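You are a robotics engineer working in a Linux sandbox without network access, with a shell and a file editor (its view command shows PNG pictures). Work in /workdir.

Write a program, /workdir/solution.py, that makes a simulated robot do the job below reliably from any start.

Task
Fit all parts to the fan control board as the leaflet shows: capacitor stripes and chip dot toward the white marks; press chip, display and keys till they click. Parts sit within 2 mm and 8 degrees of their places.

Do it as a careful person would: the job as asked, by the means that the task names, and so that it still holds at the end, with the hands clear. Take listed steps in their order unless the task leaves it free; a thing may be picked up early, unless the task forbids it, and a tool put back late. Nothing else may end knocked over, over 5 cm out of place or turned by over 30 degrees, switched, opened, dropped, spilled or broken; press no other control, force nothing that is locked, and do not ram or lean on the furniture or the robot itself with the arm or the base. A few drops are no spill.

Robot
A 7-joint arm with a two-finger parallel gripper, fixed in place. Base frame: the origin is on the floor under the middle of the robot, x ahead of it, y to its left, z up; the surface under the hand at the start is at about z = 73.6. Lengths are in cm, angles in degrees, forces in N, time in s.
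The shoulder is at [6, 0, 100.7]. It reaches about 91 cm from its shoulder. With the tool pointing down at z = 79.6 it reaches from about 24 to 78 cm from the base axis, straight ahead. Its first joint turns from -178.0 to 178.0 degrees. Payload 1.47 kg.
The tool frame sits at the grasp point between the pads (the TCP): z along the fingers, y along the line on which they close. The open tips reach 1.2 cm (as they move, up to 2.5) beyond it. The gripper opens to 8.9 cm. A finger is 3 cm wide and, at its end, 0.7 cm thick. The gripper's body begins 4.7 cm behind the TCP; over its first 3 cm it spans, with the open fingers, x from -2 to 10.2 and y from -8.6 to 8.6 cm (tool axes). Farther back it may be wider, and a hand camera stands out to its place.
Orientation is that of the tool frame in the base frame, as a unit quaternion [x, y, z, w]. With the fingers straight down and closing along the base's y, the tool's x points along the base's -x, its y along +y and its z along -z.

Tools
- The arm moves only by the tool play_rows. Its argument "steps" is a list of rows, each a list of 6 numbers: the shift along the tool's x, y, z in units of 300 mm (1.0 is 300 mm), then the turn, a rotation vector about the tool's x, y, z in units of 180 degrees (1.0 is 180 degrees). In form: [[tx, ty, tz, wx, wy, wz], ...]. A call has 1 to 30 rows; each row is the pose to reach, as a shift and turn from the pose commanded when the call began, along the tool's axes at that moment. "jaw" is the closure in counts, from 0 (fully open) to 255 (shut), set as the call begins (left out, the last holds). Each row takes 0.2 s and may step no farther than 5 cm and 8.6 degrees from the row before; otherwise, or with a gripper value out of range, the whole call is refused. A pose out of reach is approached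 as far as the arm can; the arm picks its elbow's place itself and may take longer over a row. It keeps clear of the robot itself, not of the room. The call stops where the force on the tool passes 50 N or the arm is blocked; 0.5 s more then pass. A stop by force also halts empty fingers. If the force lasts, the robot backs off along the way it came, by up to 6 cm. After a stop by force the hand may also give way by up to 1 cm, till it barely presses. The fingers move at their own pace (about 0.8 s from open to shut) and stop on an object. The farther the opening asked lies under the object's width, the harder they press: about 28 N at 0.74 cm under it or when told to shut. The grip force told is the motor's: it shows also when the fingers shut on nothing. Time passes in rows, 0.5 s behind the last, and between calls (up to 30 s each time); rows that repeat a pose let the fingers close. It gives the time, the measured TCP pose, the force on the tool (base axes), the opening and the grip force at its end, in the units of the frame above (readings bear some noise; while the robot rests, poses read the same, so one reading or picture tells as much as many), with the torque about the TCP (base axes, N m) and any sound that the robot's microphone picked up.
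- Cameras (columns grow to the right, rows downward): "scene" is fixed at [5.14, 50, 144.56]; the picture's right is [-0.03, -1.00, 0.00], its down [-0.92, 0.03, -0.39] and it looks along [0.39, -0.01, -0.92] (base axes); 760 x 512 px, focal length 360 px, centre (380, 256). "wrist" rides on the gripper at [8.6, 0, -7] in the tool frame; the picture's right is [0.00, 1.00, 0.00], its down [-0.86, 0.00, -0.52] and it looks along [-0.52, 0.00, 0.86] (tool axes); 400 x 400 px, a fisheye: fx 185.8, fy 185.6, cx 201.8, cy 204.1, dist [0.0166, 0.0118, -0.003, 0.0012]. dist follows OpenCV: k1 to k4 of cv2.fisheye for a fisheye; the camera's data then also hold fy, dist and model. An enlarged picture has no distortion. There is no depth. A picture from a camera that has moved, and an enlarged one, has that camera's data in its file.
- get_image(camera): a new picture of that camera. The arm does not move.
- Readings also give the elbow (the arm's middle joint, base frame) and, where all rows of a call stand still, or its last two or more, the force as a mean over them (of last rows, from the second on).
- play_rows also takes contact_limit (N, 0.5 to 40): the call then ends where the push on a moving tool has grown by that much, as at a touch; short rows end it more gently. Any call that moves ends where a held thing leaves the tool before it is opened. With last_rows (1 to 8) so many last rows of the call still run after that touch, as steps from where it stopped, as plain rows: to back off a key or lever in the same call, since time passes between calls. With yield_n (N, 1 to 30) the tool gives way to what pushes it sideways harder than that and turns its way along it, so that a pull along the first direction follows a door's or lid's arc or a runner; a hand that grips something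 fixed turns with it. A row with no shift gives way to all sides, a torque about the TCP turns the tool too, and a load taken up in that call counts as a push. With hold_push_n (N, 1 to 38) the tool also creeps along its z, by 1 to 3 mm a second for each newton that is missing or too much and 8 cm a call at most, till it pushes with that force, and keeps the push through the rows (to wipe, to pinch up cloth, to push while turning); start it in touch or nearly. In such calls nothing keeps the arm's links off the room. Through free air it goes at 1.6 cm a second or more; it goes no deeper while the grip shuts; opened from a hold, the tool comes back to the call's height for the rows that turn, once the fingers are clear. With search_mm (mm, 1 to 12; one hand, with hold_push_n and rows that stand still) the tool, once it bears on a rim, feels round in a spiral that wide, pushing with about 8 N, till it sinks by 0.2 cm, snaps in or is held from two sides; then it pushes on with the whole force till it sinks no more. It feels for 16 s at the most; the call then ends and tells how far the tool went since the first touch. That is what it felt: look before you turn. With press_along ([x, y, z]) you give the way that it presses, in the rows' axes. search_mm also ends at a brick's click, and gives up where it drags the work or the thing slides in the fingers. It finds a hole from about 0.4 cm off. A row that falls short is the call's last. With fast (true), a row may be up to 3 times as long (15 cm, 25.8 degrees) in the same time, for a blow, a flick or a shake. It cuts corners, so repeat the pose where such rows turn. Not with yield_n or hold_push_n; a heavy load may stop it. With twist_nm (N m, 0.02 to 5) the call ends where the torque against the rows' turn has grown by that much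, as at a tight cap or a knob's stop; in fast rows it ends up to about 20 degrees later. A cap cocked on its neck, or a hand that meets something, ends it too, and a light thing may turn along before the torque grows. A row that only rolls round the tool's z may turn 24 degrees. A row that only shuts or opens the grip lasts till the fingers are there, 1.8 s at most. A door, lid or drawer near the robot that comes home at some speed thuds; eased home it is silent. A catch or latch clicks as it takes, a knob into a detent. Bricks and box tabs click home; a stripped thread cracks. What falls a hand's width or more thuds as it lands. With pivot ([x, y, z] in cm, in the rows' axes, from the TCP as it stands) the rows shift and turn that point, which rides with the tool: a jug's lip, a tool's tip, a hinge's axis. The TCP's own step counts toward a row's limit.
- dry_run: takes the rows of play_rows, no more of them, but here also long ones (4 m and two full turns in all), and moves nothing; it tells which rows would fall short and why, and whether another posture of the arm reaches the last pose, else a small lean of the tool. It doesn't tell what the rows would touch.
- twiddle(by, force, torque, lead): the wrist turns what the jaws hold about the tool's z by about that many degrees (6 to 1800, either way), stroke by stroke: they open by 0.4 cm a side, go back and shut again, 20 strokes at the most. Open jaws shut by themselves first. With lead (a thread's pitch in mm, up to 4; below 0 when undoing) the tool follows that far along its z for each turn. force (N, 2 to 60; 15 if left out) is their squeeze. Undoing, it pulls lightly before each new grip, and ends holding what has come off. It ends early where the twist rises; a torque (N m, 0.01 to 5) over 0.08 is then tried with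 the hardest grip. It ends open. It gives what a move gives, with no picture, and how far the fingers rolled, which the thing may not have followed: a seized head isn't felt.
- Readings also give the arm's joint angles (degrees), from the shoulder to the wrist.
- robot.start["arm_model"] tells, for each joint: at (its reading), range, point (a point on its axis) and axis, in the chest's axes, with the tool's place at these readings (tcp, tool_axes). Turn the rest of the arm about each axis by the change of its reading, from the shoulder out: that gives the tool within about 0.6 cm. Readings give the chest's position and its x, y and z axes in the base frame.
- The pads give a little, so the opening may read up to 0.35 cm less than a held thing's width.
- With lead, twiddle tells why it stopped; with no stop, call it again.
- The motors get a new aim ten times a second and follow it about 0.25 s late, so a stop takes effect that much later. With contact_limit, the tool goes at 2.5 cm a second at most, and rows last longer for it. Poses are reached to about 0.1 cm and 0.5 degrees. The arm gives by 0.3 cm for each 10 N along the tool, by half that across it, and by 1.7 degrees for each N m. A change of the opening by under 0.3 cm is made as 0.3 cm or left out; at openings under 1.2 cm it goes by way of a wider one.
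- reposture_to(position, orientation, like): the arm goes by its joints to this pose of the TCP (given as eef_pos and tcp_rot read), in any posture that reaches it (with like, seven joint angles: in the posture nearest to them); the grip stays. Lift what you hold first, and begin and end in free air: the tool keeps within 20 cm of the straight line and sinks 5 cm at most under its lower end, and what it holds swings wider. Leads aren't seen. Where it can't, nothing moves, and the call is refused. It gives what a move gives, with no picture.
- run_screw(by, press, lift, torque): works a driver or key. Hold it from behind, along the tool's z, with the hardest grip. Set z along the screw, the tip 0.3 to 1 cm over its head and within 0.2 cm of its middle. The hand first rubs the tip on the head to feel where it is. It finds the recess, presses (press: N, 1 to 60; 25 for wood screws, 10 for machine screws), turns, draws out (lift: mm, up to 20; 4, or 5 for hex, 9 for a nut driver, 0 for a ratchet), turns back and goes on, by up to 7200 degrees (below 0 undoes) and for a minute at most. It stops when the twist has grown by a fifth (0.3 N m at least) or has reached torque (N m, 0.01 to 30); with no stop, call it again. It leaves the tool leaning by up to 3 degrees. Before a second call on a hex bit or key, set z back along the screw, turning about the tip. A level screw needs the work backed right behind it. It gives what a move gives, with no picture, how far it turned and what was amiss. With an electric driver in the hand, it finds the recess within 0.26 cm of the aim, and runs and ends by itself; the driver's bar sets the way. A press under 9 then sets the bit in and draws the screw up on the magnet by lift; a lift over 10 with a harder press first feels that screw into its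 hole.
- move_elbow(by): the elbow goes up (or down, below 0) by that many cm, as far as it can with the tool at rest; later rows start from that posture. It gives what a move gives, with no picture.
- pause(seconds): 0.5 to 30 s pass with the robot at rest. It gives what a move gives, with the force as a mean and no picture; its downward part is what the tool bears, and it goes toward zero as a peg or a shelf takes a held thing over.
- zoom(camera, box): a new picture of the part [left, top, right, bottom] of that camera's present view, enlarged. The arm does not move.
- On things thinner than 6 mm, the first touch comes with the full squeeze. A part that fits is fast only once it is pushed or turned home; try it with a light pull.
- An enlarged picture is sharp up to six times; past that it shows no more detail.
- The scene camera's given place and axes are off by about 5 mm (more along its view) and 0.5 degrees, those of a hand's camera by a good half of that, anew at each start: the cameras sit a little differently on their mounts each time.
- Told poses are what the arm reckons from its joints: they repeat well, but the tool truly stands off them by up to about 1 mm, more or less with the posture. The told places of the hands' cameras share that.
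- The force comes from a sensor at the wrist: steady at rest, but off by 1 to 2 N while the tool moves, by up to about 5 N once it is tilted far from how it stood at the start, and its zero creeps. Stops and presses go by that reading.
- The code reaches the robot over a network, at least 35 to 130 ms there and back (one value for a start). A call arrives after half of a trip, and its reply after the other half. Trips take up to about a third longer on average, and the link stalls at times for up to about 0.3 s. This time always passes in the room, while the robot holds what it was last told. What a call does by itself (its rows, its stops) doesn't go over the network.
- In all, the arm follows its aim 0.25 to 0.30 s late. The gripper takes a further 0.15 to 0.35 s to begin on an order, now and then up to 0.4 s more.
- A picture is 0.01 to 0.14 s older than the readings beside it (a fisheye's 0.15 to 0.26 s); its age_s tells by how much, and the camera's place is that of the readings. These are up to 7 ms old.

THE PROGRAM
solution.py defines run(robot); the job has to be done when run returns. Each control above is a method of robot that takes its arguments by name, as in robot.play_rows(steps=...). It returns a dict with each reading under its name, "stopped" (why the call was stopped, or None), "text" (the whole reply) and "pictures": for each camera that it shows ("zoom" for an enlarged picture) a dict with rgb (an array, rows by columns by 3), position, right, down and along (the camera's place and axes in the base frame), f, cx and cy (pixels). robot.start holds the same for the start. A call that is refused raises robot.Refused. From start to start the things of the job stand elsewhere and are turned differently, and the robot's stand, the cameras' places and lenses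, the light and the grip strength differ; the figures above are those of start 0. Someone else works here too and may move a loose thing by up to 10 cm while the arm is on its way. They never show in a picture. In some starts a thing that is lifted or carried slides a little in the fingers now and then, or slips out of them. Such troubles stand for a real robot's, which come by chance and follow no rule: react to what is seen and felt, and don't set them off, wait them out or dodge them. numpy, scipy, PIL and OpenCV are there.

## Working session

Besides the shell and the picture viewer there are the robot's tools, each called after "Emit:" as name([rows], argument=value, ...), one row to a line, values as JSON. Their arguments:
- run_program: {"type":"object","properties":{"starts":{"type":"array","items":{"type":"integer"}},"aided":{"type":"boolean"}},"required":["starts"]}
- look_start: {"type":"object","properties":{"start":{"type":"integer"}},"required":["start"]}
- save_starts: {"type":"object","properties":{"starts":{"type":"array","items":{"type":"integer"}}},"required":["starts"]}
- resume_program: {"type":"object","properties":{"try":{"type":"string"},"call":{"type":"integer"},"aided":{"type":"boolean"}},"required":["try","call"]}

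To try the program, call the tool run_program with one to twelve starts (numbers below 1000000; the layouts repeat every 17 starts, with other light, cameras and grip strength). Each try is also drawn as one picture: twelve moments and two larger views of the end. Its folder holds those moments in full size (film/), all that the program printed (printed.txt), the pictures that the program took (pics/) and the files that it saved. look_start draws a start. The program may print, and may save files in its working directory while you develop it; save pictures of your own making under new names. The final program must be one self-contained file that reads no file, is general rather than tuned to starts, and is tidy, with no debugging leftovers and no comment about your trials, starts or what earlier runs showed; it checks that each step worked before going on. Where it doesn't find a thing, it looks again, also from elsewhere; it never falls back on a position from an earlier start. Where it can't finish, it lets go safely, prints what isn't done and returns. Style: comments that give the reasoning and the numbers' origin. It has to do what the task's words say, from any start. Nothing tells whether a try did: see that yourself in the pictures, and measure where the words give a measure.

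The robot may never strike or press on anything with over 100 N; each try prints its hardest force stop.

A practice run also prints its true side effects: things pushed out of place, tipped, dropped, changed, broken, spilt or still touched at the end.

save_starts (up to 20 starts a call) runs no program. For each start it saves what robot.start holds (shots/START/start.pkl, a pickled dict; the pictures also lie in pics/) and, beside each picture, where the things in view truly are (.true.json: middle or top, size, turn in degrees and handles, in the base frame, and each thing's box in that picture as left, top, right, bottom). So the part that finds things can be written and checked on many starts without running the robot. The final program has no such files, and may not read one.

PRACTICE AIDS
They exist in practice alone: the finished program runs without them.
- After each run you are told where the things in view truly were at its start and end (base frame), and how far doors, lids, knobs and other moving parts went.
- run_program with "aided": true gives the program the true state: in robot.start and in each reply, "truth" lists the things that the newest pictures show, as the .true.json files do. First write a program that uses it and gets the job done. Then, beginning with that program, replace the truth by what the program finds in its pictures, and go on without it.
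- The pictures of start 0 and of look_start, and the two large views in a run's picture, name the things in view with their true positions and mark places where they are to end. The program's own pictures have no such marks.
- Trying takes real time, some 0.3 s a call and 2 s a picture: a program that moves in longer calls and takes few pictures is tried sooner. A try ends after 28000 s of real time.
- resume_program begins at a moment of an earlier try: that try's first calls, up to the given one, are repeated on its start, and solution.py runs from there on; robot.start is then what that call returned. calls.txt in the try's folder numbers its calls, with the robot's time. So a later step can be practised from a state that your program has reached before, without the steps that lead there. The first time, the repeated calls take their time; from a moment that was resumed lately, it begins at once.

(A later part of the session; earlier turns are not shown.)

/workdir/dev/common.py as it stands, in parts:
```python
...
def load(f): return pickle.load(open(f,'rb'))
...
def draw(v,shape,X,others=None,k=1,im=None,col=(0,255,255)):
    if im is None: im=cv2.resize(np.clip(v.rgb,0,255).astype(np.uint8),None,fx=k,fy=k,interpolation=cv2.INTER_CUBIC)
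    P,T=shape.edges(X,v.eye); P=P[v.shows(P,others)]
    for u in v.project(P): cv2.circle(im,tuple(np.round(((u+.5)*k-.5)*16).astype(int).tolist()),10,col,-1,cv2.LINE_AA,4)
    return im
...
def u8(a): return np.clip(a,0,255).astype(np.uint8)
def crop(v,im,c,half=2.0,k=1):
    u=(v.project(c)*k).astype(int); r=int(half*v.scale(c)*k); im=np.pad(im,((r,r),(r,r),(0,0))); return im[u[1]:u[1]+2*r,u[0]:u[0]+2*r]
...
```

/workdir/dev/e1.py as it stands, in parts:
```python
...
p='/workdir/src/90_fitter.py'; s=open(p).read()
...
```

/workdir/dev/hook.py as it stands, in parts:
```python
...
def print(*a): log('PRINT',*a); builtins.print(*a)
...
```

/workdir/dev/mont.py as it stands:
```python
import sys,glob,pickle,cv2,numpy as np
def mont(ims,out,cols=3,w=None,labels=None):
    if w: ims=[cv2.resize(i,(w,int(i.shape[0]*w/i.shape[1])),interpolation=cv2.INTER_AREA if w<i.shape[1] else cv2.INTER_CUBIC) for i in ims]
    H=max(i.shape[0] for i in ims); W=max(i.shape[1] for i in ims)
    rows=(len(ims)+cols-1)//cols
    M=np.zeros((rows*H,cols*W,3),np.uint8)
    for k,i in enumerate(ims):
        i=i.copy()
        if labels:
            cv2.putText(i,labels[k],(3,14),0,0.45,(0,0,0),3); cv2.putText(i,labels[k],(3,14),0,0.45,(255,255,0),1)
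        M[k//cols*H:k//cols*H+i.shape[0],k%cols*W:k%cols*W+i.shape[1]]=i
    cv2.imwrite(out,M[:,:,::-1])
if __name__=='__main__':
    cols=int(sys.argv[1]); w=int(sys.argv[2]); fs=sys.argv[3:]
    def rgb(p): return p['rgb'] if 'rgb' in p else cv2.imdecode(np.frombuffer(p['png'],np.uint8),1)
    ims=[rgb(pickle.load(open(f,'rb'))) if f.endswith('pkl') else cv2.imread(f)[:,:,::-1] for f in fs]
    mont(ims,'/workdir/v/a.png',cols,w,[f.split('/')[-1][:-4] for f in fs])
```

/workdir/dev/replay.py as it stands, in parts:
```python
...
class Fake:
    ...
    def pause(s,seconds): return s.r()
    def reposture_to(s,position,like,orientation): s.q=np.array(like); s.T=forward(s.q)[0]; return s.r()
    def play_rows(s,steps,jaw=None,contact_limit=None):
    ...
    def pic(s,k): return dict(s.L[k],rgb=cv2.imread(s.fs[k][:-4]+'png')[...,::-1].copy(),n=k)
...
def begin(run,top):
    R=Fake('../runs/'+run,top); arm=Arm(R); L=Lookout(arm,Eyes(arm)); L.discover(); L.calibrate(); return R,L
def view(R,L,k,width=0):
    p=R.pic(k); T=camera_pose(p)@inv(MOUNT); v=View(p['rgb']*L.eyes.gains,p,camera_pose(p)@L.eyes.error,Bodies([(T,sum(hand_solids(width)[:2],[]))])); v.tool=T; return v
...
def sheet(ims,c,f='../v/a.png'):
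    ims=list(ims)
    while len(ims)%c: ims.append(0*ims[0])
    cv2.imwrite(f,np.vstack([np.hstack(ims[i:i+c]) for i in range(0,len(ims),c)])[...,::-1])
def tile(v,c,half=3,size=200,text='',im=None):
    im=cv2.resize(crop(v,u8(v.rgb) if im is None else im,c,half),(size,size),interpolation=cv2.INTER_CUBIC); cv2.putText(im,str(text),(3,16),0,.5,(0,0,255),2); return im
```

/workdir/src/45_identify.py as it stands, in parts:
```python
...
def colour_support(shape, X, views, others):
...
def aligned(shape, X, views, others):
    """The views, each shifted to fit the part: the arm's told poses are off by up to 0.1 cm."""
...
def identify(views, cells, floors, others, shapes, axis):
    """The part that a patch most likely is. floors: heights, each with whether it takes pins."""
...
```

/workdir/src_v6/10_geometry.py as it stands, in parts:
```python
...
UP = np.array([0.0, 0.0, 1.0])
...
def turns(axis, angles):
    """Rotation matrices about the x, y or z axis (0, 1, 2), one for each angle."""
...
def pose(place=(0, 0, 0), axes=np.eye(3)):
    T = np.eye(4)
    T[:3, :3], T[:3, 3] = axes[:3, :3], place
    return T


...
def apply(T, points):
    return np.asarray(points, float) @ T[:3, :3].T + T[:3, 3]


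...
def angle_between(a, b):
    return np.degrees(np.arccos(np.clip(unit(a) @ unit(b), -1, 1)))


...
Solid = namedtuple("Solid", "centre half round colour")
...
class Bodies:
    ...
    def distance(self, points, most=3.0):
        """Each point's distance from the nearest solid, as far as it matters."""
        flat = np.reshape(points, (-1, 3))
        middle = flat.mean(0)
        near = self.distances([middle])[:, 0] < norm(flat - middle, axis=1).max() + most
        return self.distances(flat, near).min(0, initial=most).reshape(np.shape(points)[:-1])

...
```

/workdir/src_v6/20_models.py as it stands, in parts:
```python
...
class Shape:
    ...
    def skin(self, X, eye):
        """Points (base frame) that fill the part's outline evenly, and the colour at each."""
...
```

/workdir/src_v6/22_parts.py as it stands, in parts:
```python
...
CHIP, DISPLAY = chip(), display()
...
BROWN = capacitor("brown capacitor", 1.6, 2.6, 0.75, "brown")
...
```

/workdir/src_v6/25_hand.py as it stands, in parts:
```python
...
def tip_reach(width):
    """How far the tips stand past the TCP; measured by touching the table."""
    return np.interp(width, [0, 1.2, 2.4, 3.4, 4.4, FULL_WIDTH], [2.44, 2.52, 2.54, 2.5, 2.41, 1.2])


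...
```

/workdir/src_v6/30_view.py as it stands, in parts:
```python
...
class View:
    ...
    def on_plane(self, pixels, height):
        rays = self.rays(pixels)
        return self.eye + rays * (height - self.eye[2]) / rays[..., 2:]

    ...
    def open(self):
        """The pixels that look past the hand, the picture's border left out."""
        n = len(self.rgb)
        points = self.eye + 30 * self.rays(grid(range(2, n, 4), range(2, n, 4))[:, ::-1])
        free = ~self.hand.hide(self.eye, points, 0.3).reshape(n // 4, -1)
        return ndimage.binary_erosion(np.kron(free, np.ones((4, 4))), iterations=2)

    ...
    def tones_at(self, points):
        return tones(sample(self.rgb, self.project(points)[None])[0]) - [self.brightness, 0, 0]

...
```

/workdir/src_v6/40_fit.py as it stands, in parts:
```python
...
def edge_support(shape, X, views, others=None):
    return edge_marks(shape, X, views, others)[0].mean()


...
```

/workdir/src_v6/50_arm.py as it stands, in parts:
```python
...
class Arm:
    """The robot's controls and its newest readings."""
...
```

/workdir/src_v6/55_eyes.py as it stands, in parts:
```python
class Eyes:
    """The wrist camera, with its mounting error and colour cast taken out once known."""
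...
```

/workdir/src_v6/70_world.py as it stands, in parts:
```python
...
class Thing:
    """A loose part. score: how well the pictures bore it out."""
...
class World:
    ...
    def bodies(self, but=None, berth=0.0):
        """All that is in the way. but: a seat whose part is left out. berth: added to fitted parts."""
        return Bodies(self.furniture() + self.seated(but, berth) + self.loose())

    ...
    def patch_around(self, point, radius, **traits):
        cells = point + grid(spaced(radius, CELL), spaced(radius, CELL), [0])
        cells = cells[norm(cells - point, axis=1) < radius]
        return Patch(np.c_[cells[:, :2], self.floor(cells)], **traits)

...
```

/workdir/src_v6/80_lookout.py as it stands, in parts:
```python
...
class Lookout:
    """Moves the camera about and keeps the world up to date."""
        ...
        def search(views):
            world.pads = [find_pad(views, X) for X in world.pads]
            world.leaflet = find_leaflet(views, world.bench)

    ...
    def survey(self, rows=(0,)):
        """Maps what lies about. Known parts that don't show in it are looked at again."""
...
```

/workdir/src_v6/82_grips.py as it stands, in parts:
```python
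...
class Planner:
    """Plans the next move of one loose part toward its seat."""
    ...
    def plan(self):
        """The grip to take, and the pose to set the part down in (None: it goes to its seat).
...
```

```bash
cd /workdir/dev && cat ../runs/037_start106/printed.txt; cat ../src/82_grips.py
```

```text
chip: stopped on the way (the held thing left the tool; the commanded pose is now the measured one)
chip: it is not where it was seen
Not fitted: chip, white key, white key, white key, red key, terminal strip, buzzer, relay, relay, relay, purple capacitor, purple capacitor, brown capacitor, brown capacitor, choke, yellow capacitor, grey capacitor, cooler, transformer


# ---------------------------------------------------------------------------
# Choosing grips. A lying part is taken with the hand leaning one way and stood up with it
# leaning the other way; where no grip suits both ends, the part is set down in between.
# ---------------------------------------------------------------------------

PLAY = 0.35        # least room between an open finger and the part
CLEARANCE = 0.13   # least room between a finger and anything else
BERTH = 0.25       # and this much more around fitted parts, which tilt at a touch
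HOVER = 5.0        # height from which the hand goes straight down
STEEPEST_LEAN = 66  # beyond this the wrist meets the table
TRANSFER = 2.0     # cost of picking a part up once more
LEVER_TURN = 44    # tipped this far over its own rim, a part has its pins out of the foam
# These parts are too squat to be turned far between fingers 3 cm wide. They are let go at the
# first tilt, past their balance, and tip on to the second.
TIPPING = {**dict.fromkeys((WHITE_KEY, RED_KEY, BUZZER), [(25, 0), (110, 90)]),
           **dict.fromkeys((CHIP, DISPLAY), [(25, 0), (55, 0)])}
Grip = namedtuple("Grip", "cost tool width")  # tool: its pose in the part's frame
# A pose of the part, and for each grip direction how deep the fingers can go and at what cost.
Place = namedtuple("Place", "pose depths costs")


@lru_cache(maxsize=4)
class Grips:
    """All ways to pinch a shape: directions x offsets across the fingers x depths of the tips.

    Offsets and depths count from the part's middle.
    """

    OFFSETS, DEPTHS = np.arange(-1.2, 1.21, 0.3), np.arange(-1.2, 1.31, 0.05)

    def __init__(self, shape, roll):
        """roll: the direction of the first closing axis, which is free on a round part."""
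        self.shape = shape
        points = shape.shell(0.25) - shape.middle
        frames = [leaning(roll + 90 + a) for a in range(0, 180, 15 if shape.round else 90)]
        rows = []
        for frame in frames + [turns(2, roll) @ turns(0, 90)] * bool(shape.foot == 0):
            axes, along = frame @ turns(1, np.arange(0, 360, 5)), points @ frame[:, 1]
            width, contacts = np.ptp(along), points[along > along.max() - 0.04]
            if shape.round and frame[2, 1] < 0.5:
                width = 2 * shape.half[0]
                contacts = grid([0], [0], np.linspace(-0.5, 0.5, 12) * shape.height)
            rows.append((axes, self.hold_costs(contacts, axes), np.full(len(axes), width)))
        self.axes, self.costs, self.widths = map(np.concatenate, zip(*rows))
        self.least = np.minimum.accumulate(self.costs, axis=2)

    def hold_costs(self, contacts, axes):
        """A deep bite keeps the part from slipping out, a wide contact keeps it from turning."""
        across, deep = ((contacts @ axes[..., k].T)[..., None, None] for k in (0, 2))
        insets = np.minimum(np.float32(FINGER_WIDTH / 2 - np.abs(across - self.OFFSETS[:, None])),
                            np.float32(self.DEPTHS - deep)) - PAD_SETBACK
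        shares = np.clip(insets / 0.15 + 0.5, 1e-6, 1)
        means = np.tensordot(shares / shares.sum(0), np.c_[contacts, (contacts ** 2).sum(1)], (0, 0))
        spread = np.sqrt(np.abs(means[..., 3] - (means[..., :3] ** 2).sum(-1)))
        off_centre = np.einsum("nkdi,ni->nkd", means[..., :3], axes[..., 0]) - self.OFFSETS[:, None]
        bite = insets.max(0)
        costs = (0.1 / np.clip(bite, 0.01, 0.9) ** 2 + 0.3 / (np.minimum(spread, 0.7) + 0.1)
                 + 0.2 * off_centre ** 2 + 0.1 * self.DEPTHS)
        return np.where(bite > 0.13, costs, np.inf)

    def place(self, X, floor, bodies=None, easy_lean=65):
        """How deep the fingers can go with the part at X; a lean of easy_lean costs one."""
        middle, axes = apply(X, self.shape.middle), X[:3, :3] @ self.axes
        lean = angle_between(axes[..., 2], -UP)
        x, y, z = axes[:, 2].T[..., None]
        outer = self.widths[:, None] / 2 + PLAY + FINGER_END
        room = (middle[2] - floor - CLEARANCE + x * self.OFFSETS
                - np.abs(x) * FINGER_WIDTH / 2 - np.abs(y) * outer)
        able = (lean < STEEPEST_LEAN) & (np.abs(y[:, 0]) < 0.55)
        depths = np.where(able[:, None], room / np.maximum(-z, 0.1), -9)
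        if bodies:
            # Grid points just inside the bodies stand for them, each as a ball that fills them.
            points = grid(spaced(4.5, 0.25), spaced(4.5, 0.25), np.arange(0.12, 4.5, 0.25))
            points[:, 2] += floor - middle[2]
            inside = -bodies.distance(points + middle, 0.5)
            shell = (inside > 0) & (inside < 0.26)
            points, margin = points[shell], inside[shell] + CLEARANCE
            for n in np.flatnonzero(able):
                across, out, deep = (points @ axes[n]).T
                out = np.abs(out) - self.widths[n] / 2
                # The finger grows thicker 1.7 and 3.6 cm behind its tip.
                behind = np.select([out < -margin] + [out < PLAY + t + margin for t in (0.7, 1.15, 2.4)],
                                   [99, 0, 1.7, 3.6], 99)
                hit = np.abs(across - self.OFFSETS[:, None]) < FINGER_WIDTH / 2 + margin
                limits = np.where(hit, deep + behind - margin, 9).min(1, initial=9)
                depths[n] = np.minimum(depths[n], limits)
        return Place(X, depths, (lean / easy_lean) ** 2 + 4 * y[:, 0] ** 2)

    def between(self, a, b):
        """The grips that the fingers have room for at both places, cheapest first."""
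        last = np.searchsorted(self.DEPTHS, np.minimum(a.depths, b.depths)) - 1
        costs = np.take_along_axis(self.least, last[..., None], 2)[..., 0]
        costs = np.where(last < 0, np.inf, costs + (a.costs + b.costs)[:, None])
        for n in np.argsort(costs.min(1))[:np.isfinite(costs).any(1).sum()]:
            k, width = costs[n].argmin(), self.widths[n]
            depth = self.DEPTHS[self.costs[n, k, :last[n, k] + 1].argmin()]
            tool = (pose(self.shape.middle, self.axes[n])
                    @ pose([self.OFFSETS[k], 0, depth - tip_reach(width)]))
            for side in (0, 180):
                yield Grip(costs[n, k], tool @ spin(side), width)


def effort(tool, width, bodies, margin=0.15):
    """The strain of working at a tool pose and above it; infinite if the arm can't.

    Plans keep a margin, which small errors may use up later.
    """
    total, joints = 0.0, None
    for T in (raised(tool, HOVER), tool):
        joints, strain = best_posture(T, like=joints)
        if strain > 3.5 - 8 * margin:
            return np.inf
        gap = body_gap(bodies, T, width + 2 * PLAY, joints)
        if gap < 0.25 + margin or any(finger_gap(bodies, T, width + play) < margin - 0.2
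                                      for play in (0, 2 * PLAY)):
            return np.inf
        total += 0.4 * strain + 0.2 / gap
    return total


def sliding_axes(tool):
    """Level along the pads, across them, and upward along them."""
    y = tool[:3, 1]
    z = unit(UP - y * y[2])
    return np.c_[np.cross(y, z), y, z]


def tipped(tool, width, angle):
    """The tool tipped sideways over a finger's lowest corner; toward its y if above zero."""
    corners = apply(tool, grid([-FINGER_WIDTH / 2, FINGER_WIDTH / 2],
                               [np.sign(angle) * (width / 2 + FINGER_END)], [tip_reach(width)]))
    corner = corners[corners[:, 2].argmin()]
    return pose(corner, rot(-angle * sliding_axes(tool)[:, 0])) @ pose(-corner) @ tool


class Planner:
    """Plans the next move of one loose part toward its seat."""

    def __init__(self, world, thing, seat, tried=()):
        """tried: the tool's poses at earlier picks of this part."""
        self.world, self.thing, self.tried = world, thing, tried
        self.bodies, self.pad = world.bodies(berth=BERTH), world.foam_under(thing)
        self.floor = world.floor(thing.centre)[0] if self.pad is None else self.pad[2, 3] + FOAM_HEIGHT
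        shape, X = thing.shape, thing.pose
        roll = round(heading(X[2]) + 90) if shape.round and abs(X[2, 2]) < 0.98 else 0
        self.grips = Grips(shape, roll)
        self.seats = [world.board @ pose(seat) @ spin(a) for a in range(0, 360, shape.period or 90)]
        # A drum lies on any line of its side; those under a closing axis are the useful ones.
        self.rests = [X @ spin(heading(X[2]) - 15 * round(heading(X[2]) / 15) - roll)
                      if shape.round and abs(X[2, 2]) < 0.1 else X
                      for X, upset in shape.rests
                      if (upset > 9.5 or shape.round) and (shape.pins or X[2, 2] > -0.9)]
        self.releases = list(self.rests)

        def tilted(angle):
            axes = turns(0, -angle) @ turns(2, -roll)
            return pose(-UP * (shape.shell(0.25) @ axes[2]).min(), axes)

        for release, rest in TIPPING.get(shape, ()):
            self.releases.append(tilted(release))
            self.rests.append(tilted(rest))

    def effort(self, tool, width):
        """What has been tried before costs extra, so that a failure is not simply repeated."""
        repeats = sum(norm((tool - T)[:3, 3]) < 1.5 and norm(rotvec(tool @ inv(T))) < 12
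                      for T in self.tried)
        return effort(tool, width, self.bodies) + 1.5 * repeats

    def best_grip(self, a, b, fixed):
        """The best grip between two places; the arm is only tried at the fixed ones."""
        best = Grip(np.inf, None, None)
        ground = Bodies([(pose(), TABLE.hull)])
        for grip in self.grips.between(a, b):
            if grip.cost + 0.2 >= best.cost:
                break
            cost = grip.cost
            for place in (a, b):
                tool = place.pose @ grip.tool
                if any(place is other for other in fixed):
                    cost += self.effort(tool, grip.width) if cost < best.cost else 0
                elif ground.distance(apply(tool, hand_points(4.0)[1])).min() < 0.8:
                    cost = np.inf
            best = min(best, grip._replace(cost=cost), key=lambda entry: entry.cost)
        return best

    def plan(self):
        """The grip to take, and the pose to set the part down in (None: it goes to its seat).

        Flat parts can only be turned over if they are let go a little above the table.
        """
        drops = (0.0, 0.7, 2.4) if self.tried else (0.0, 0.7)
        plans = [plan for plan in map(self.search, drops) if plan]
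        return min(plans, key=lambda plan: plan[0])[1:] if plans else self.haul()

    def search(self, drop):
        """The cheapest way, with up to two stops: its cost, first grip and first stop."""
        thing, grips = self.thing, self.grips
        # The tips may graze the foam, which gives half as much bite again on a chip.
        on_foam = abs(self.floor - self.world.table[2, 3] - FOAM_HEIGHT) < 0.01
        start = grips.place(thing.pose, self.floor - 0.1 * on_foam, self.bodies)
        lift = 0.1 * (thing.shape in CLICKING)  # these are let go before they are home
        fixed = [start] + [grips.place(raised(X, lift), self.world.board[2, 3], self.bodies, 38)
                           for X in self.seats]
        sources = fixed + [grips.place(X, 0.0) for X in self.rests]
        places = fixed + [grips.place(raised(X, drop), 0.0) for X in self.releases]
        first_rest = len(fixed)

        def toll(i, j):
            """A drum that is put down rolled tends to roll back, so that is not tried for long."""
            a, b = sources[i].pose[2, :3], places[j].pose[2, :3]
            rolled = thing.shape.round and np.hypot(a[2], b[2]) < 0.1 and angle_between(a, b) > 10
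            return TRANSFER + rolled * (1 + 2 * len(self.tried))

        @lru_cache(maxsize=None)
        def hoped(i, j):
            return next(grips.between(sources[i], places[j]), Grip(np.inf, None, None)).cost

        @lru_cache(maxsize=None)
        def proven(i, j):
            return self.best_grip(sources[i], places[j], fixed)

        # Best first: a way is costed by the fingers alone, and by the arm only once it leads.
        queue = [(0.0, False, (0,))]
        for _ in range(400):
            if not queue:
                break
            cost, checked, way = heappop(queue)
            legs = list(zip(way, way[1:]))
            if np.isinf(cost):
                break
            if not 0 < way[-1] < first_rest:
                for j in range(1 if legs or thing.roll_known else first_rest,
                               len(places) if len(legs) < 2 else first_rest):
                    heappush(queue, (cost + toll(way[-1], j) + hoped(way[-1], j), False, (*way, j)))
            elif not checked:
                heappush(queue, (sum(toll(*leg) + proven(*leg).cost for leg in legs), True, way))
            elif len(legs) == 1:
                return cost, proven(*legs[0]), None
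            else:
                release, rest = places[way[1]].pose, sources[way[1]].pose
                first, second = proven(*legs[0]), proven(*legs[1])
                second = second._replace(tool=inv(release) @ rest @ second.tool)
                target = self.stage(release, [first, second])
                if target is not None:
                    return cost + 4 * drop, first, target
        return None

    def pinches(self):
        """Grips with level jaws on whatever faces, edges or rims lie opposite each other."""
        thing = self.thing
        shape, room = thing.shape, thing.centre[2] - self.floor - CLEARANCE
        points = shape.shell(0.12)
        on_pin, points = points[:, 2] < -0.1, apply(thing.pose, points) - thing.centre
        first = heading(thing.pose[:3, np.abs(thing.pose[2, :3]).argmin()])
        for azimuth, lean, offset, short in product(
                first + np.arange(0, 360, 10), range(0, 51, 5), Grips.OFFSETS, (0, 0.3, 0.6)):
            axes = leaning(azimuth, lean)
            x, _, z = axes[2]
            depth = (room + x * (offset - FINGER_WIDTH / 2)) / -z - short
            across, out, deep = (points @ axes).T
            inset = np.minimum(FINGER_WIDTH / 2 - np.abs(across - offset), depth - deep)
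            low, high = out[inset > -0.15].min(initial=0), out[inset > -0.15].max(initial=0)
            a, b = ((np.abs(out - end) < 0.03) & (inset > 0.25) for end in (low, high))
            if a.any() and b.any() and high - low > 1:
                skew = np.hypot(across[a, None] - across[b], deep[a, None] - deep[b]).min()
                cost = (10 * skew / (high - low) + 0.4 / min(inset[a].max(), inset[b].max())
                        + 0.5 * abs(across[a | b].mean()) + on_pin[a | b].any() + (lean / 65) ** 2)
                tool = (inv(thing.pose) @ pose(thing.centre, axes)
                        @ pose([offset, (low + high) / 2, depth - tip_reach(high - low)]))
                yield from (Grip(cost, tool @ spin(side), high - low) for side in (0, 180))

    def haul(self):
        """A part too far out or too hemmed in is first fetched, as it lies, to an open spot."""
        thing, best = self.thing, Grip(7.0, None, None)
        for grip in sorted(self.pinches(), key=lambda entry: entry.cost):
            if grip.cost < best.cost:
                cost = grip.cost + self.effort(thing.pose @ grip.tool, grip.width)
                best = min(best, grip._replace(cost=cost), key=lambda entry: entry.cost)
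        return best, self.parking(best)

    def parking(self, grip):
        """An open spot for the part, as it lies, that the arm can serve with a grip."""
        X = self.thing.pose
        lowest = apply(X, self.thing.shape.shell(0.25))[:, 2].min()
        target = self.stage(raised(X, -lowest), [grip]) if grip.width else None
        if target is None:
            raise Trouble(f"no grip suits the {self.thing.shape.name}")
        return target

    def lever(self):
        """For a part that sticks in the foam: a grip with the tips on the foam, and the angle by
        which the hand has room to tip it over.

        Tipped along the slits and toward the middle of the pad, it moves the pad least.
        """
        shape, X, pad = self.thing.shape, self.thing.pose, self.pad
        best = (np.inf, None, 0)
        for yaw, lean, twist, side in product(range(0, 360, 15 if shape.round else 90),
                                              (0, 5, 10, 20), (0, 180), (-1, 1)):
            axes = leaning(heading((pad if shape.round else X)[:3, 0]) + yaw, lean)
            width = np.ptp(apply(X, shape.shell(0.25)) @ axes[:, 1])
            # A leaning finger bites deepest next to its lower corner.
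            tool = (pose([*self.thing.centre[:2], self.floor + 0.5 * axes[2, 0]], axes)
                    @ pose([min(lean, 1), 0, -tip_reach(width)]) @ spin(twist))
            way = side * tool[:3, 1]
            cost = lean / 4 + 3 * abs(way @ pad[:3, 1]) + 0.1 * way @ (X - pad)[:3, 3]
            for angle in np.array([1, 0, 0.5]) * side * LEVER_TURN:
                if cost < best[0]:
                    cost += self.effort(raised(tipped(tool, width, angle), 0.3), width)
            best = min(best, (cost, Grip(cost, inv(X) @ tool, width), side * LEVER_TURN),
                       key=lambda entry: entry[0])
        if np.isinf(best[0]):
            raise Trouble("it sticks in the foam, and there is no room to lever it out")
        return best[1:]

    @cached_property
    def free_spots(self):
        """Open places on the table, well within reach and away from its edge, best first."""
        world = self.world
        spots = table_plan(world, 2.0)[3:-3, 3:-3].reshape(-1, 3)
        reach = norm((spots - SHOULDER)[:, :2], axis=1)
        spots = spots[(reach > 36) & (reach < 66)]
        above = Bodies(world.furniture()[1:] + world.loose())
        room = above.distance(spots + 0.3 * UP, 8.0)
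        merit = room - 0.08 * norm(spots - self.thing.centre, axis=1) - 99 * (room < 3.5)
        found = []
        while len(found) < 10 and merit.max() > -50:
            found.append(spots[merit.argmax()])
            merit[norm(spots - found[-1], axis=1) < 6] = -99
        return found

    def stage(self, rest, grips):
        """A pose on the table, in the given rest, at which the arm can work with all the grips."""
        best = (np.inf, None)
        for rank, spot in enumerate(self.free_spots):
            for yaw in range(0, 360, 20):
                X = spin(yaw) @ rest
                X[:3, 3] += spot - apply(X, self.thing.shape.middle) * [1, 1, 0]
                cost = 0.1 * rank
                for grip in grips:
                    cost += effort(X @ grip.tool, grip.width + 1, self.bodies) if cost < best[0] else 0
                best = min(best, (cost, X), key=lambda entry: entry[0])
            if best[0] < 0.1 * rank + 0.5 * len(grips):
                break
        return best[1]
```

```bash
cd /workdir/dev && cat > sh.py <<'E'
"""sh.py RUN first last cols size: contact sheet of a run's zooms"""
from replay import *
R=Fake('../runs/'+sys.argv[1],0); a,b,c,s=map(int,sys.argv[2:6]); step=int(sys.argv[6]) if len(sys.argv)>6 else 1; ims=[]
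print(len(R.L))
for k in range(a,min(b,len(R.L)),step):
    im=cv2.resize(R.pic(k)['rgb'],(s,s),interpolation=cv2.INTER_AREA); cv2.putText(im,str(k),(2,12),0,.4,(0,0,255),1); ims.append(im)
sheet(ims,c)
E
python3 sh.py 037_start106 49 600 16 90 3
```

```text
581
```

View /workdir/v/a.png

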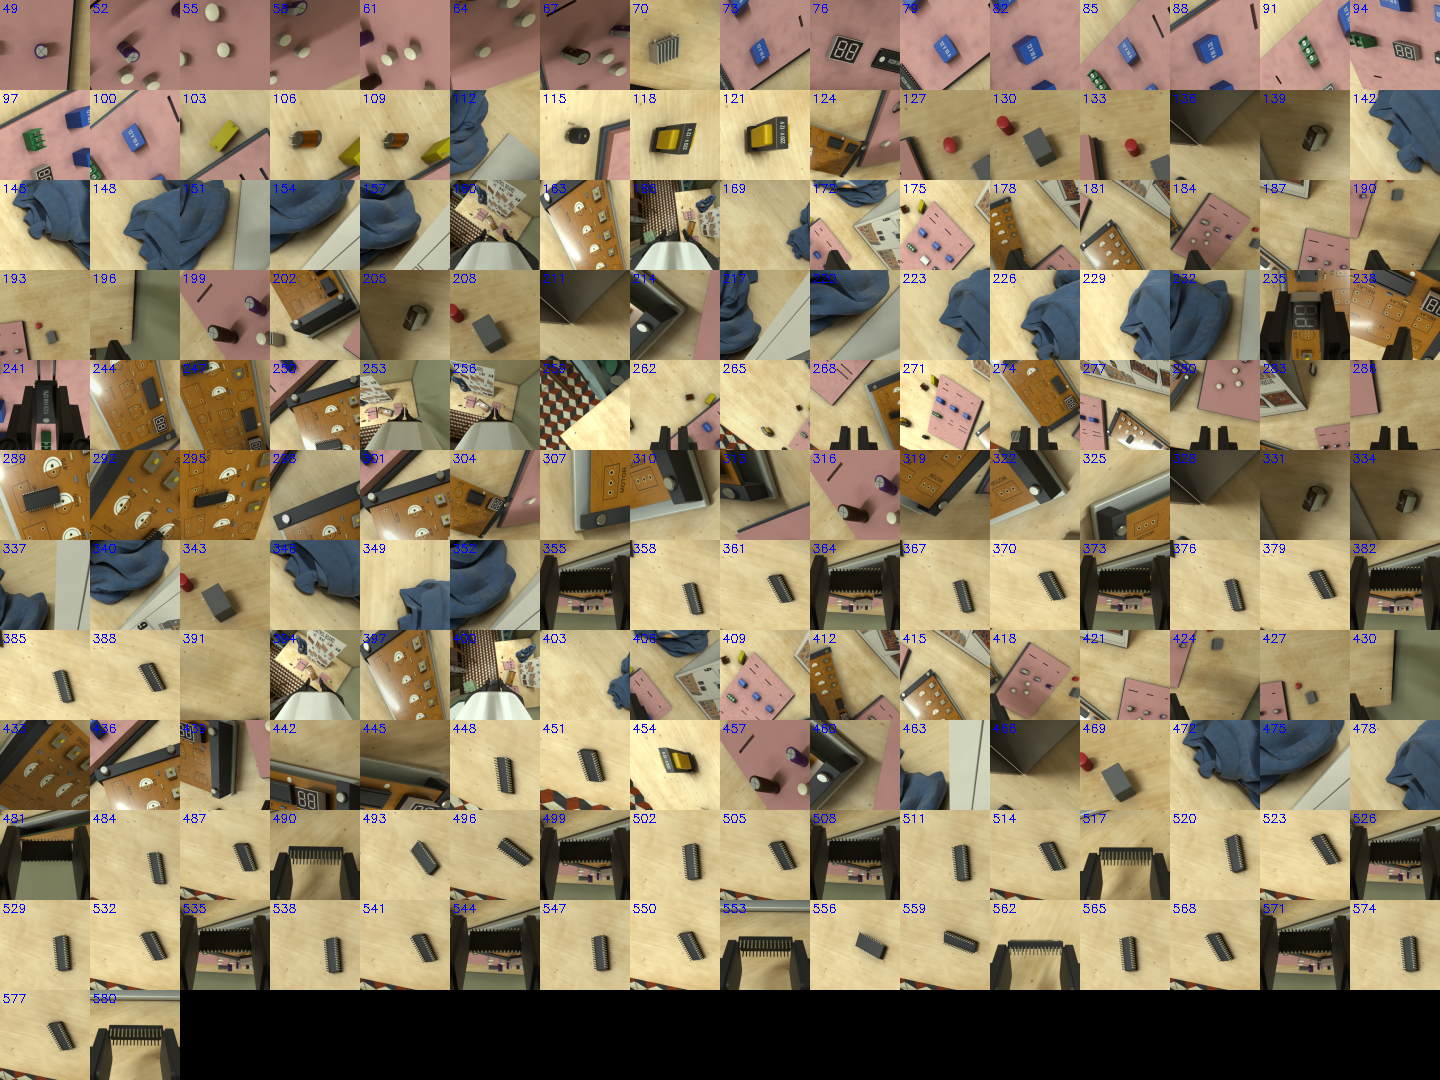

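```bash
cd /workdir/dev && cat > a10.py <<'E'
from replay import *
import common
R=Fake('../runs/037_start106',0); print(R.L[20]['position'])
R,L=begin('037_start106',R.L[20]['position'][2]-38+3.2); L.survey(); w=L.world
pickle.dump((L.eyes.error,L.eyes.gains,w.pads,w.board,w.leaflet,w.table,[tuple(c) for c in w.clutter]),open('c106.pk','wb'))
ims=[]
def idn(ks,shapes,z,axis=UP):
    vs=[view(R,L,k,3) for k in ks]; c=vs[0].on_plane(np.array([200,200]),z+.8); P=w.patch_around(c,2.0)
    floors=[(h,h>w.table[2,3]+1) for h in np.unique(P.cells[:,2].round(3))]
    m=identify(vs,P.cells,floors,w.bodies(),shapes,axis); X=m.pose; sh=m.shape
    if sh is None: print(ks,'none'); return
    av=aligned(sh,X,vs,w.bodies())
    print(ks,sh.name,round(m.score,2),m.way_is_clear,'tilt',angle_between(X[:3,2],UP).round(),apply(X,sh.middle)-UP*z,edge_support(sh,X,av,w.bodies()),colour_support(sh,X,av,w.bodies()))
    for v in av[:3]:
        ims.append(tile(v,apply(X,sh.middle),2.3,200,v.lens['n'])); ims.append(cv2.resize(crop(v,draw(v,sh,X,k=2),apply(X,sh.middle),2.3,2),(200,200)))
        if sh is BROWN: p,c=sh.skin(X,v.eye); print(np.median(v.tones_at(p[c=='brown']),0),v.brightness)
t=w.table[2,3]
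idn([139,140,141],[BROWN],t)
for k in (287,288,289,290,291,292,293,294,295,296,297): print(k,R.L[k]['position'],view(R,L,k).on_plane(np.array([200,200]),t+4))
idn([289,291,293],[CHIP],t+3.2)
for a in (356,491,554): idn(list(range(a,a+6)),[CHIP],t)
sheet(ims,6)
E
python3 a10.py
```

```text
[49.08, 69.18, 112.82]
[139, 140, 141] none
287 [42.0, -10.49, 112.8] [ 52.624 -36.39   78.82 ]
288 [42.0, -10.49, 112.8] [ 29.384 -30.628  78.82 ]
289 [44.75, 34.17, 99.84] [45.068 34.592 78.82 ]
290 [44.75, 34.17, 99.84] [49.555 38.989 78.82 ]
291 [49.23, 47.5, 94.41] [45.454 33.451 78.82 ]
292 [49.23, 47.5, 94.41] [49.699 37.715 78.82 ]
293 [40.25, 20.93, 94.47] [45.007 35.744 78.82 ]
294 [44.73, 34.23, 99.8] [45.002 34.597 78.82 ]
295 [38.46, 46.85, 94.41] [45.804 34.191 78.82 ]
296 [50.92, 21.7, 94.44] [44.457 35.647 78.82 ]
297 [49.0, 38.35, 99.82] [49.329 38.711 78.82 ]
[289, 291, 293] chip 0.46 False tilt 180.0 [44.591 34.674  0.247] 0.6271896588938798 0.6523210111508096
[356, 357, 358, 359, 360, 361] chip 0.57 False tilt 180.0 [32.525 38.709  0.268] 0.7051829514934679 0.7991522293247705
[491, 492, 493, 494, 495, 496] chip 0.59 False tilt 180.0 [31.443 38.451  0.247] 0.7240058874006365 0.8228396877487666
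[554, 555, 556, 557, 558, 559] chip 0.56 False tilt 180.0 [31.236 37.009  0.268] 0.6647711525072002 0.8648679705340884
```

View /workdir/v/a.png

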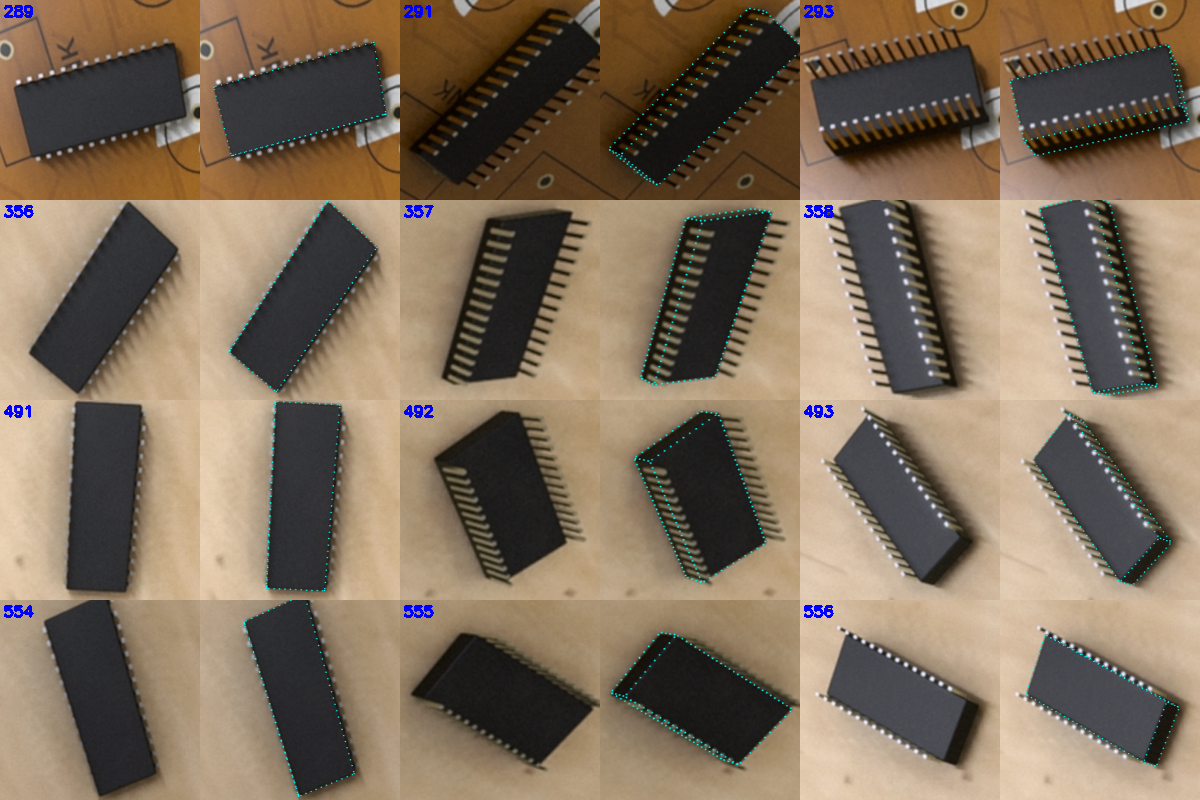

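```bash
cd /workdir/dev && cat > a11.py <<'E'
from replay import *
import common
R=Fake('../runs/037_start106',0); arm=Arm(R); L=Lookout(arm,Eyes(arm))
L.eyes.error,L.eyes.gains,pads,board,leaflet,table,cl=load('c106.pk'); w=L.world=World(pads,board,leaflet,table); w.clutter=[Solid(*c) for c in cl]
t=table[2,3]
for sh in (CHIP,DISPLAY):
    print(sh.name,[(angle_between(X[:3,2],UP).round(),X[2,:3].round(1),round(u)) for X,u in sh.rests])
    X=pose([32.5,38.7,t+sh.height],turns(2,30)@turns(0,180)); tried=[]
    for k in range(4):
        P=Planner(w,Thing(.6,sh,X),(-5.4,-3.6,.5) if sh is CHIP else (-10.3,-3.6,.58),tried)
        for d in (0,.7,2.4):
            r=P.search(d)
            if r: c,g,T=r; print('  ',k,d,round(c,1),'w',g.width,'lean',angle_between((X@g.tool)[:3,2],-UP).round(),angle_between((T@g.tool)[:3,2],-UP).round(),'tilt',angle_between(T[:3,2],UP).round(),'tip',apply(g.tool,UP*tip_reach(g.width)))
        g,T=P.plan(); tried.append(X@g.tool)
ims=[]
for k in (139,140,141,205,206,207):
    v=view(R,L,k,3); ims.append(cv2.resize(u8(v.rgb),(240,240))); c=v.on_plane(np.array([200,200]),t+.8); print(c,v.brightness,v.tones_at(c[None]),w.bodies().distance(c[None]))
for k in (353,354,355,362,363,364,488,489,490,560,561,562):
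    v=view(R,L,k,3); ims.append(cv2.resize(u8(v.rgb),(240,240))); print(k,v.tool[:3,3]-UP*t,angle_between(v.tool[:3,2],-UP))
sheet(ims,6)
E
python3 a11.py
```

```text
chip [(np.float64(90.0), array([ 1., -0.,  0.]), 8), (np.float64(90.0), array([0., 1., 0.]), 19), (np.float64(0.0), array([ 0., -0.,  1.]), 47), (np.float64(180.0), array([-0., -0., -1.]), 71), (np.float64(90.0), array([ 0., -1.,  0.]), 19), (np.float64(90.0), array([-1., -0.,  0.]), 8)]
   0 0.7 19.2 w 3.7 lean 60.0 30.0 tilt 90.0 tip [ 0.     0.34  -0.939]
   0 2.4 23.5 w 3.7 lean 25.0 65.0 tilt 90.0 tip [ 0.     0.752 -0.266]
   1 0.7 20.7 w 3.7 lean 60.0 30.0 tilt 90.0 tip [ 0.     0.34  -0.939]
   1 2.4 23.5 w 3.7 lean 25.0 65.0 tilt 90.0 tip [ 0.     0.752 -0.266]
   2 0.7 22.2 w 3.7 lean 60.0 30.0 tilt 90.0 tip [ 0.     0.34  -0.939]
   2 2.4 23.5 w 3.7 lean 25.0 65.0 tilt 90.0 tip [ 0.     0.752 -0.266]
   3 0.7 23.7 w 3.7 lean 60.0 30.0 tilt 90.0 tip [ 0.     0.34  -0.939]
   3 2.4 23.5 w 3.7 lean 25.0 65.0 tilt 90.0 tip [ 0.     0.752 -0.266]
display [(np.float64(90.0), array([ 1., -0.,  0.]), 17), (np.float64(90.0), array([0., 1., 0.]), 22), (np.float64(0.0), array([ 0., -0.,  1.]), 45), (np.float64(180.0), array([-0., -0., -1.]), 68), (np.float64(90.0), array([ 0., -1.,  0.]), 22), (np.float64(90.0), array([-1., -0.,  0.]), 17)]
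   0 0 9.4 w 1.9000000000000001 lean 55.0 35.0 tilt 90.0 tip [ 0.189  0.    -0.559]
   0 0.7 11.9 w 1.9000000000000001 lean 25.0 65.0 tilt 90.0 tip [-0.169  0.     0.045]
   0 2.4 18.7 w 1.9000000000000001 lean 25.0 65.0 tilt 90.0 tip [-0.169  0.     0.045]
   1 0 9.5 w 1.9000000000000001 lean 30.0 60.0 tilt 90.0 tip [-0.275  0.    -0.069]
   1 0.7 11.9 w 1.9000000000000001 lean 25.0 65.0 tilt 90.0 tip [-0.169  0.     0.045]
   1 2.4 18.7 w 1.9000000000000001 lean 25.0 65.0 tilt 90.0 tip [-0.169  0.     0.045]
   2 0 9.5 w 2.5 lean 60.0 30.0 tilt 90.0 tip [ 0.     0.017 -0.622]
   2 0.7 11.9 w 1.9000000000000001 lean 25.0 65.0 tilt 90.0 tip [0.169 0.    0.045]
   2 2.4 18.7 w 1.9000000000000001 lean 25.0 65.0 tilt 90.0 tip [0.169 0.    0.045]
   3 0 9.8 w 1.9000000000000001 lean 55.0 35.0 tilt 90.0 tip [-0.189  0.    -0.559]
   3 0.7 11.9 w 1.9000000000000001 lean 25.0 65.0 tilt 90.0 tip [0.169 0.    0.045]
   3 2.4 18.7 w 1.9000000000000001 lean 25.0 65.0 tilt 90.0 tip [0.169 0.    0.045]
[74.32   4.701 75.62 ] 4.4679112 [[-0.114  0.17  -0.231]] [0.798]
[67.187 71.699 75.62 ] 4.648673 [[-0.394 -0.127  0.233]] [0.741]
[68.499 77.58  75.62 ] 5.1936855 [[-0.673 -0.192  0.325]] [0.798]
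[74.296  4.77  75.62 ] 4.447656 [[-0.11   0.182 -0.254]] [0.798]
[ 48.503 -15.433  75.62 ] 4.9904714 [[-0.517  0.18  -0.282]] [0.797]
[ 47.68  -16.275  75.62 ] 5.074823 [[ 0.008  0.125 -0.208]] [0.797]
353 [43.535 33.207 10.911] 59.92874390334782
354 [43.534 33.215 10.847] 59.77241197376997
355 [31.715 41.695  8.15 ] 29.925313649372463
362 [31.971 40.347  7.664] 60.01059154196225
363 [31.962 40.338  7.667] 60.09299735564565
364 [31.82  41.601  8.123] 30.04215570047315
488 [30.74  40.831  8.036] 35.299854236697136
489 [30.739 40.778  8.083] 35.238260589130384
490 [28.761 41.727  8.581] 55.050460329534715
560 [29.5   37.371  7.704] 60.09619721252593
561 [29.506 37.306  7.63 ] 59.57902449232099
562 [31.214 35.276  8.159] 29.806431687386308
```

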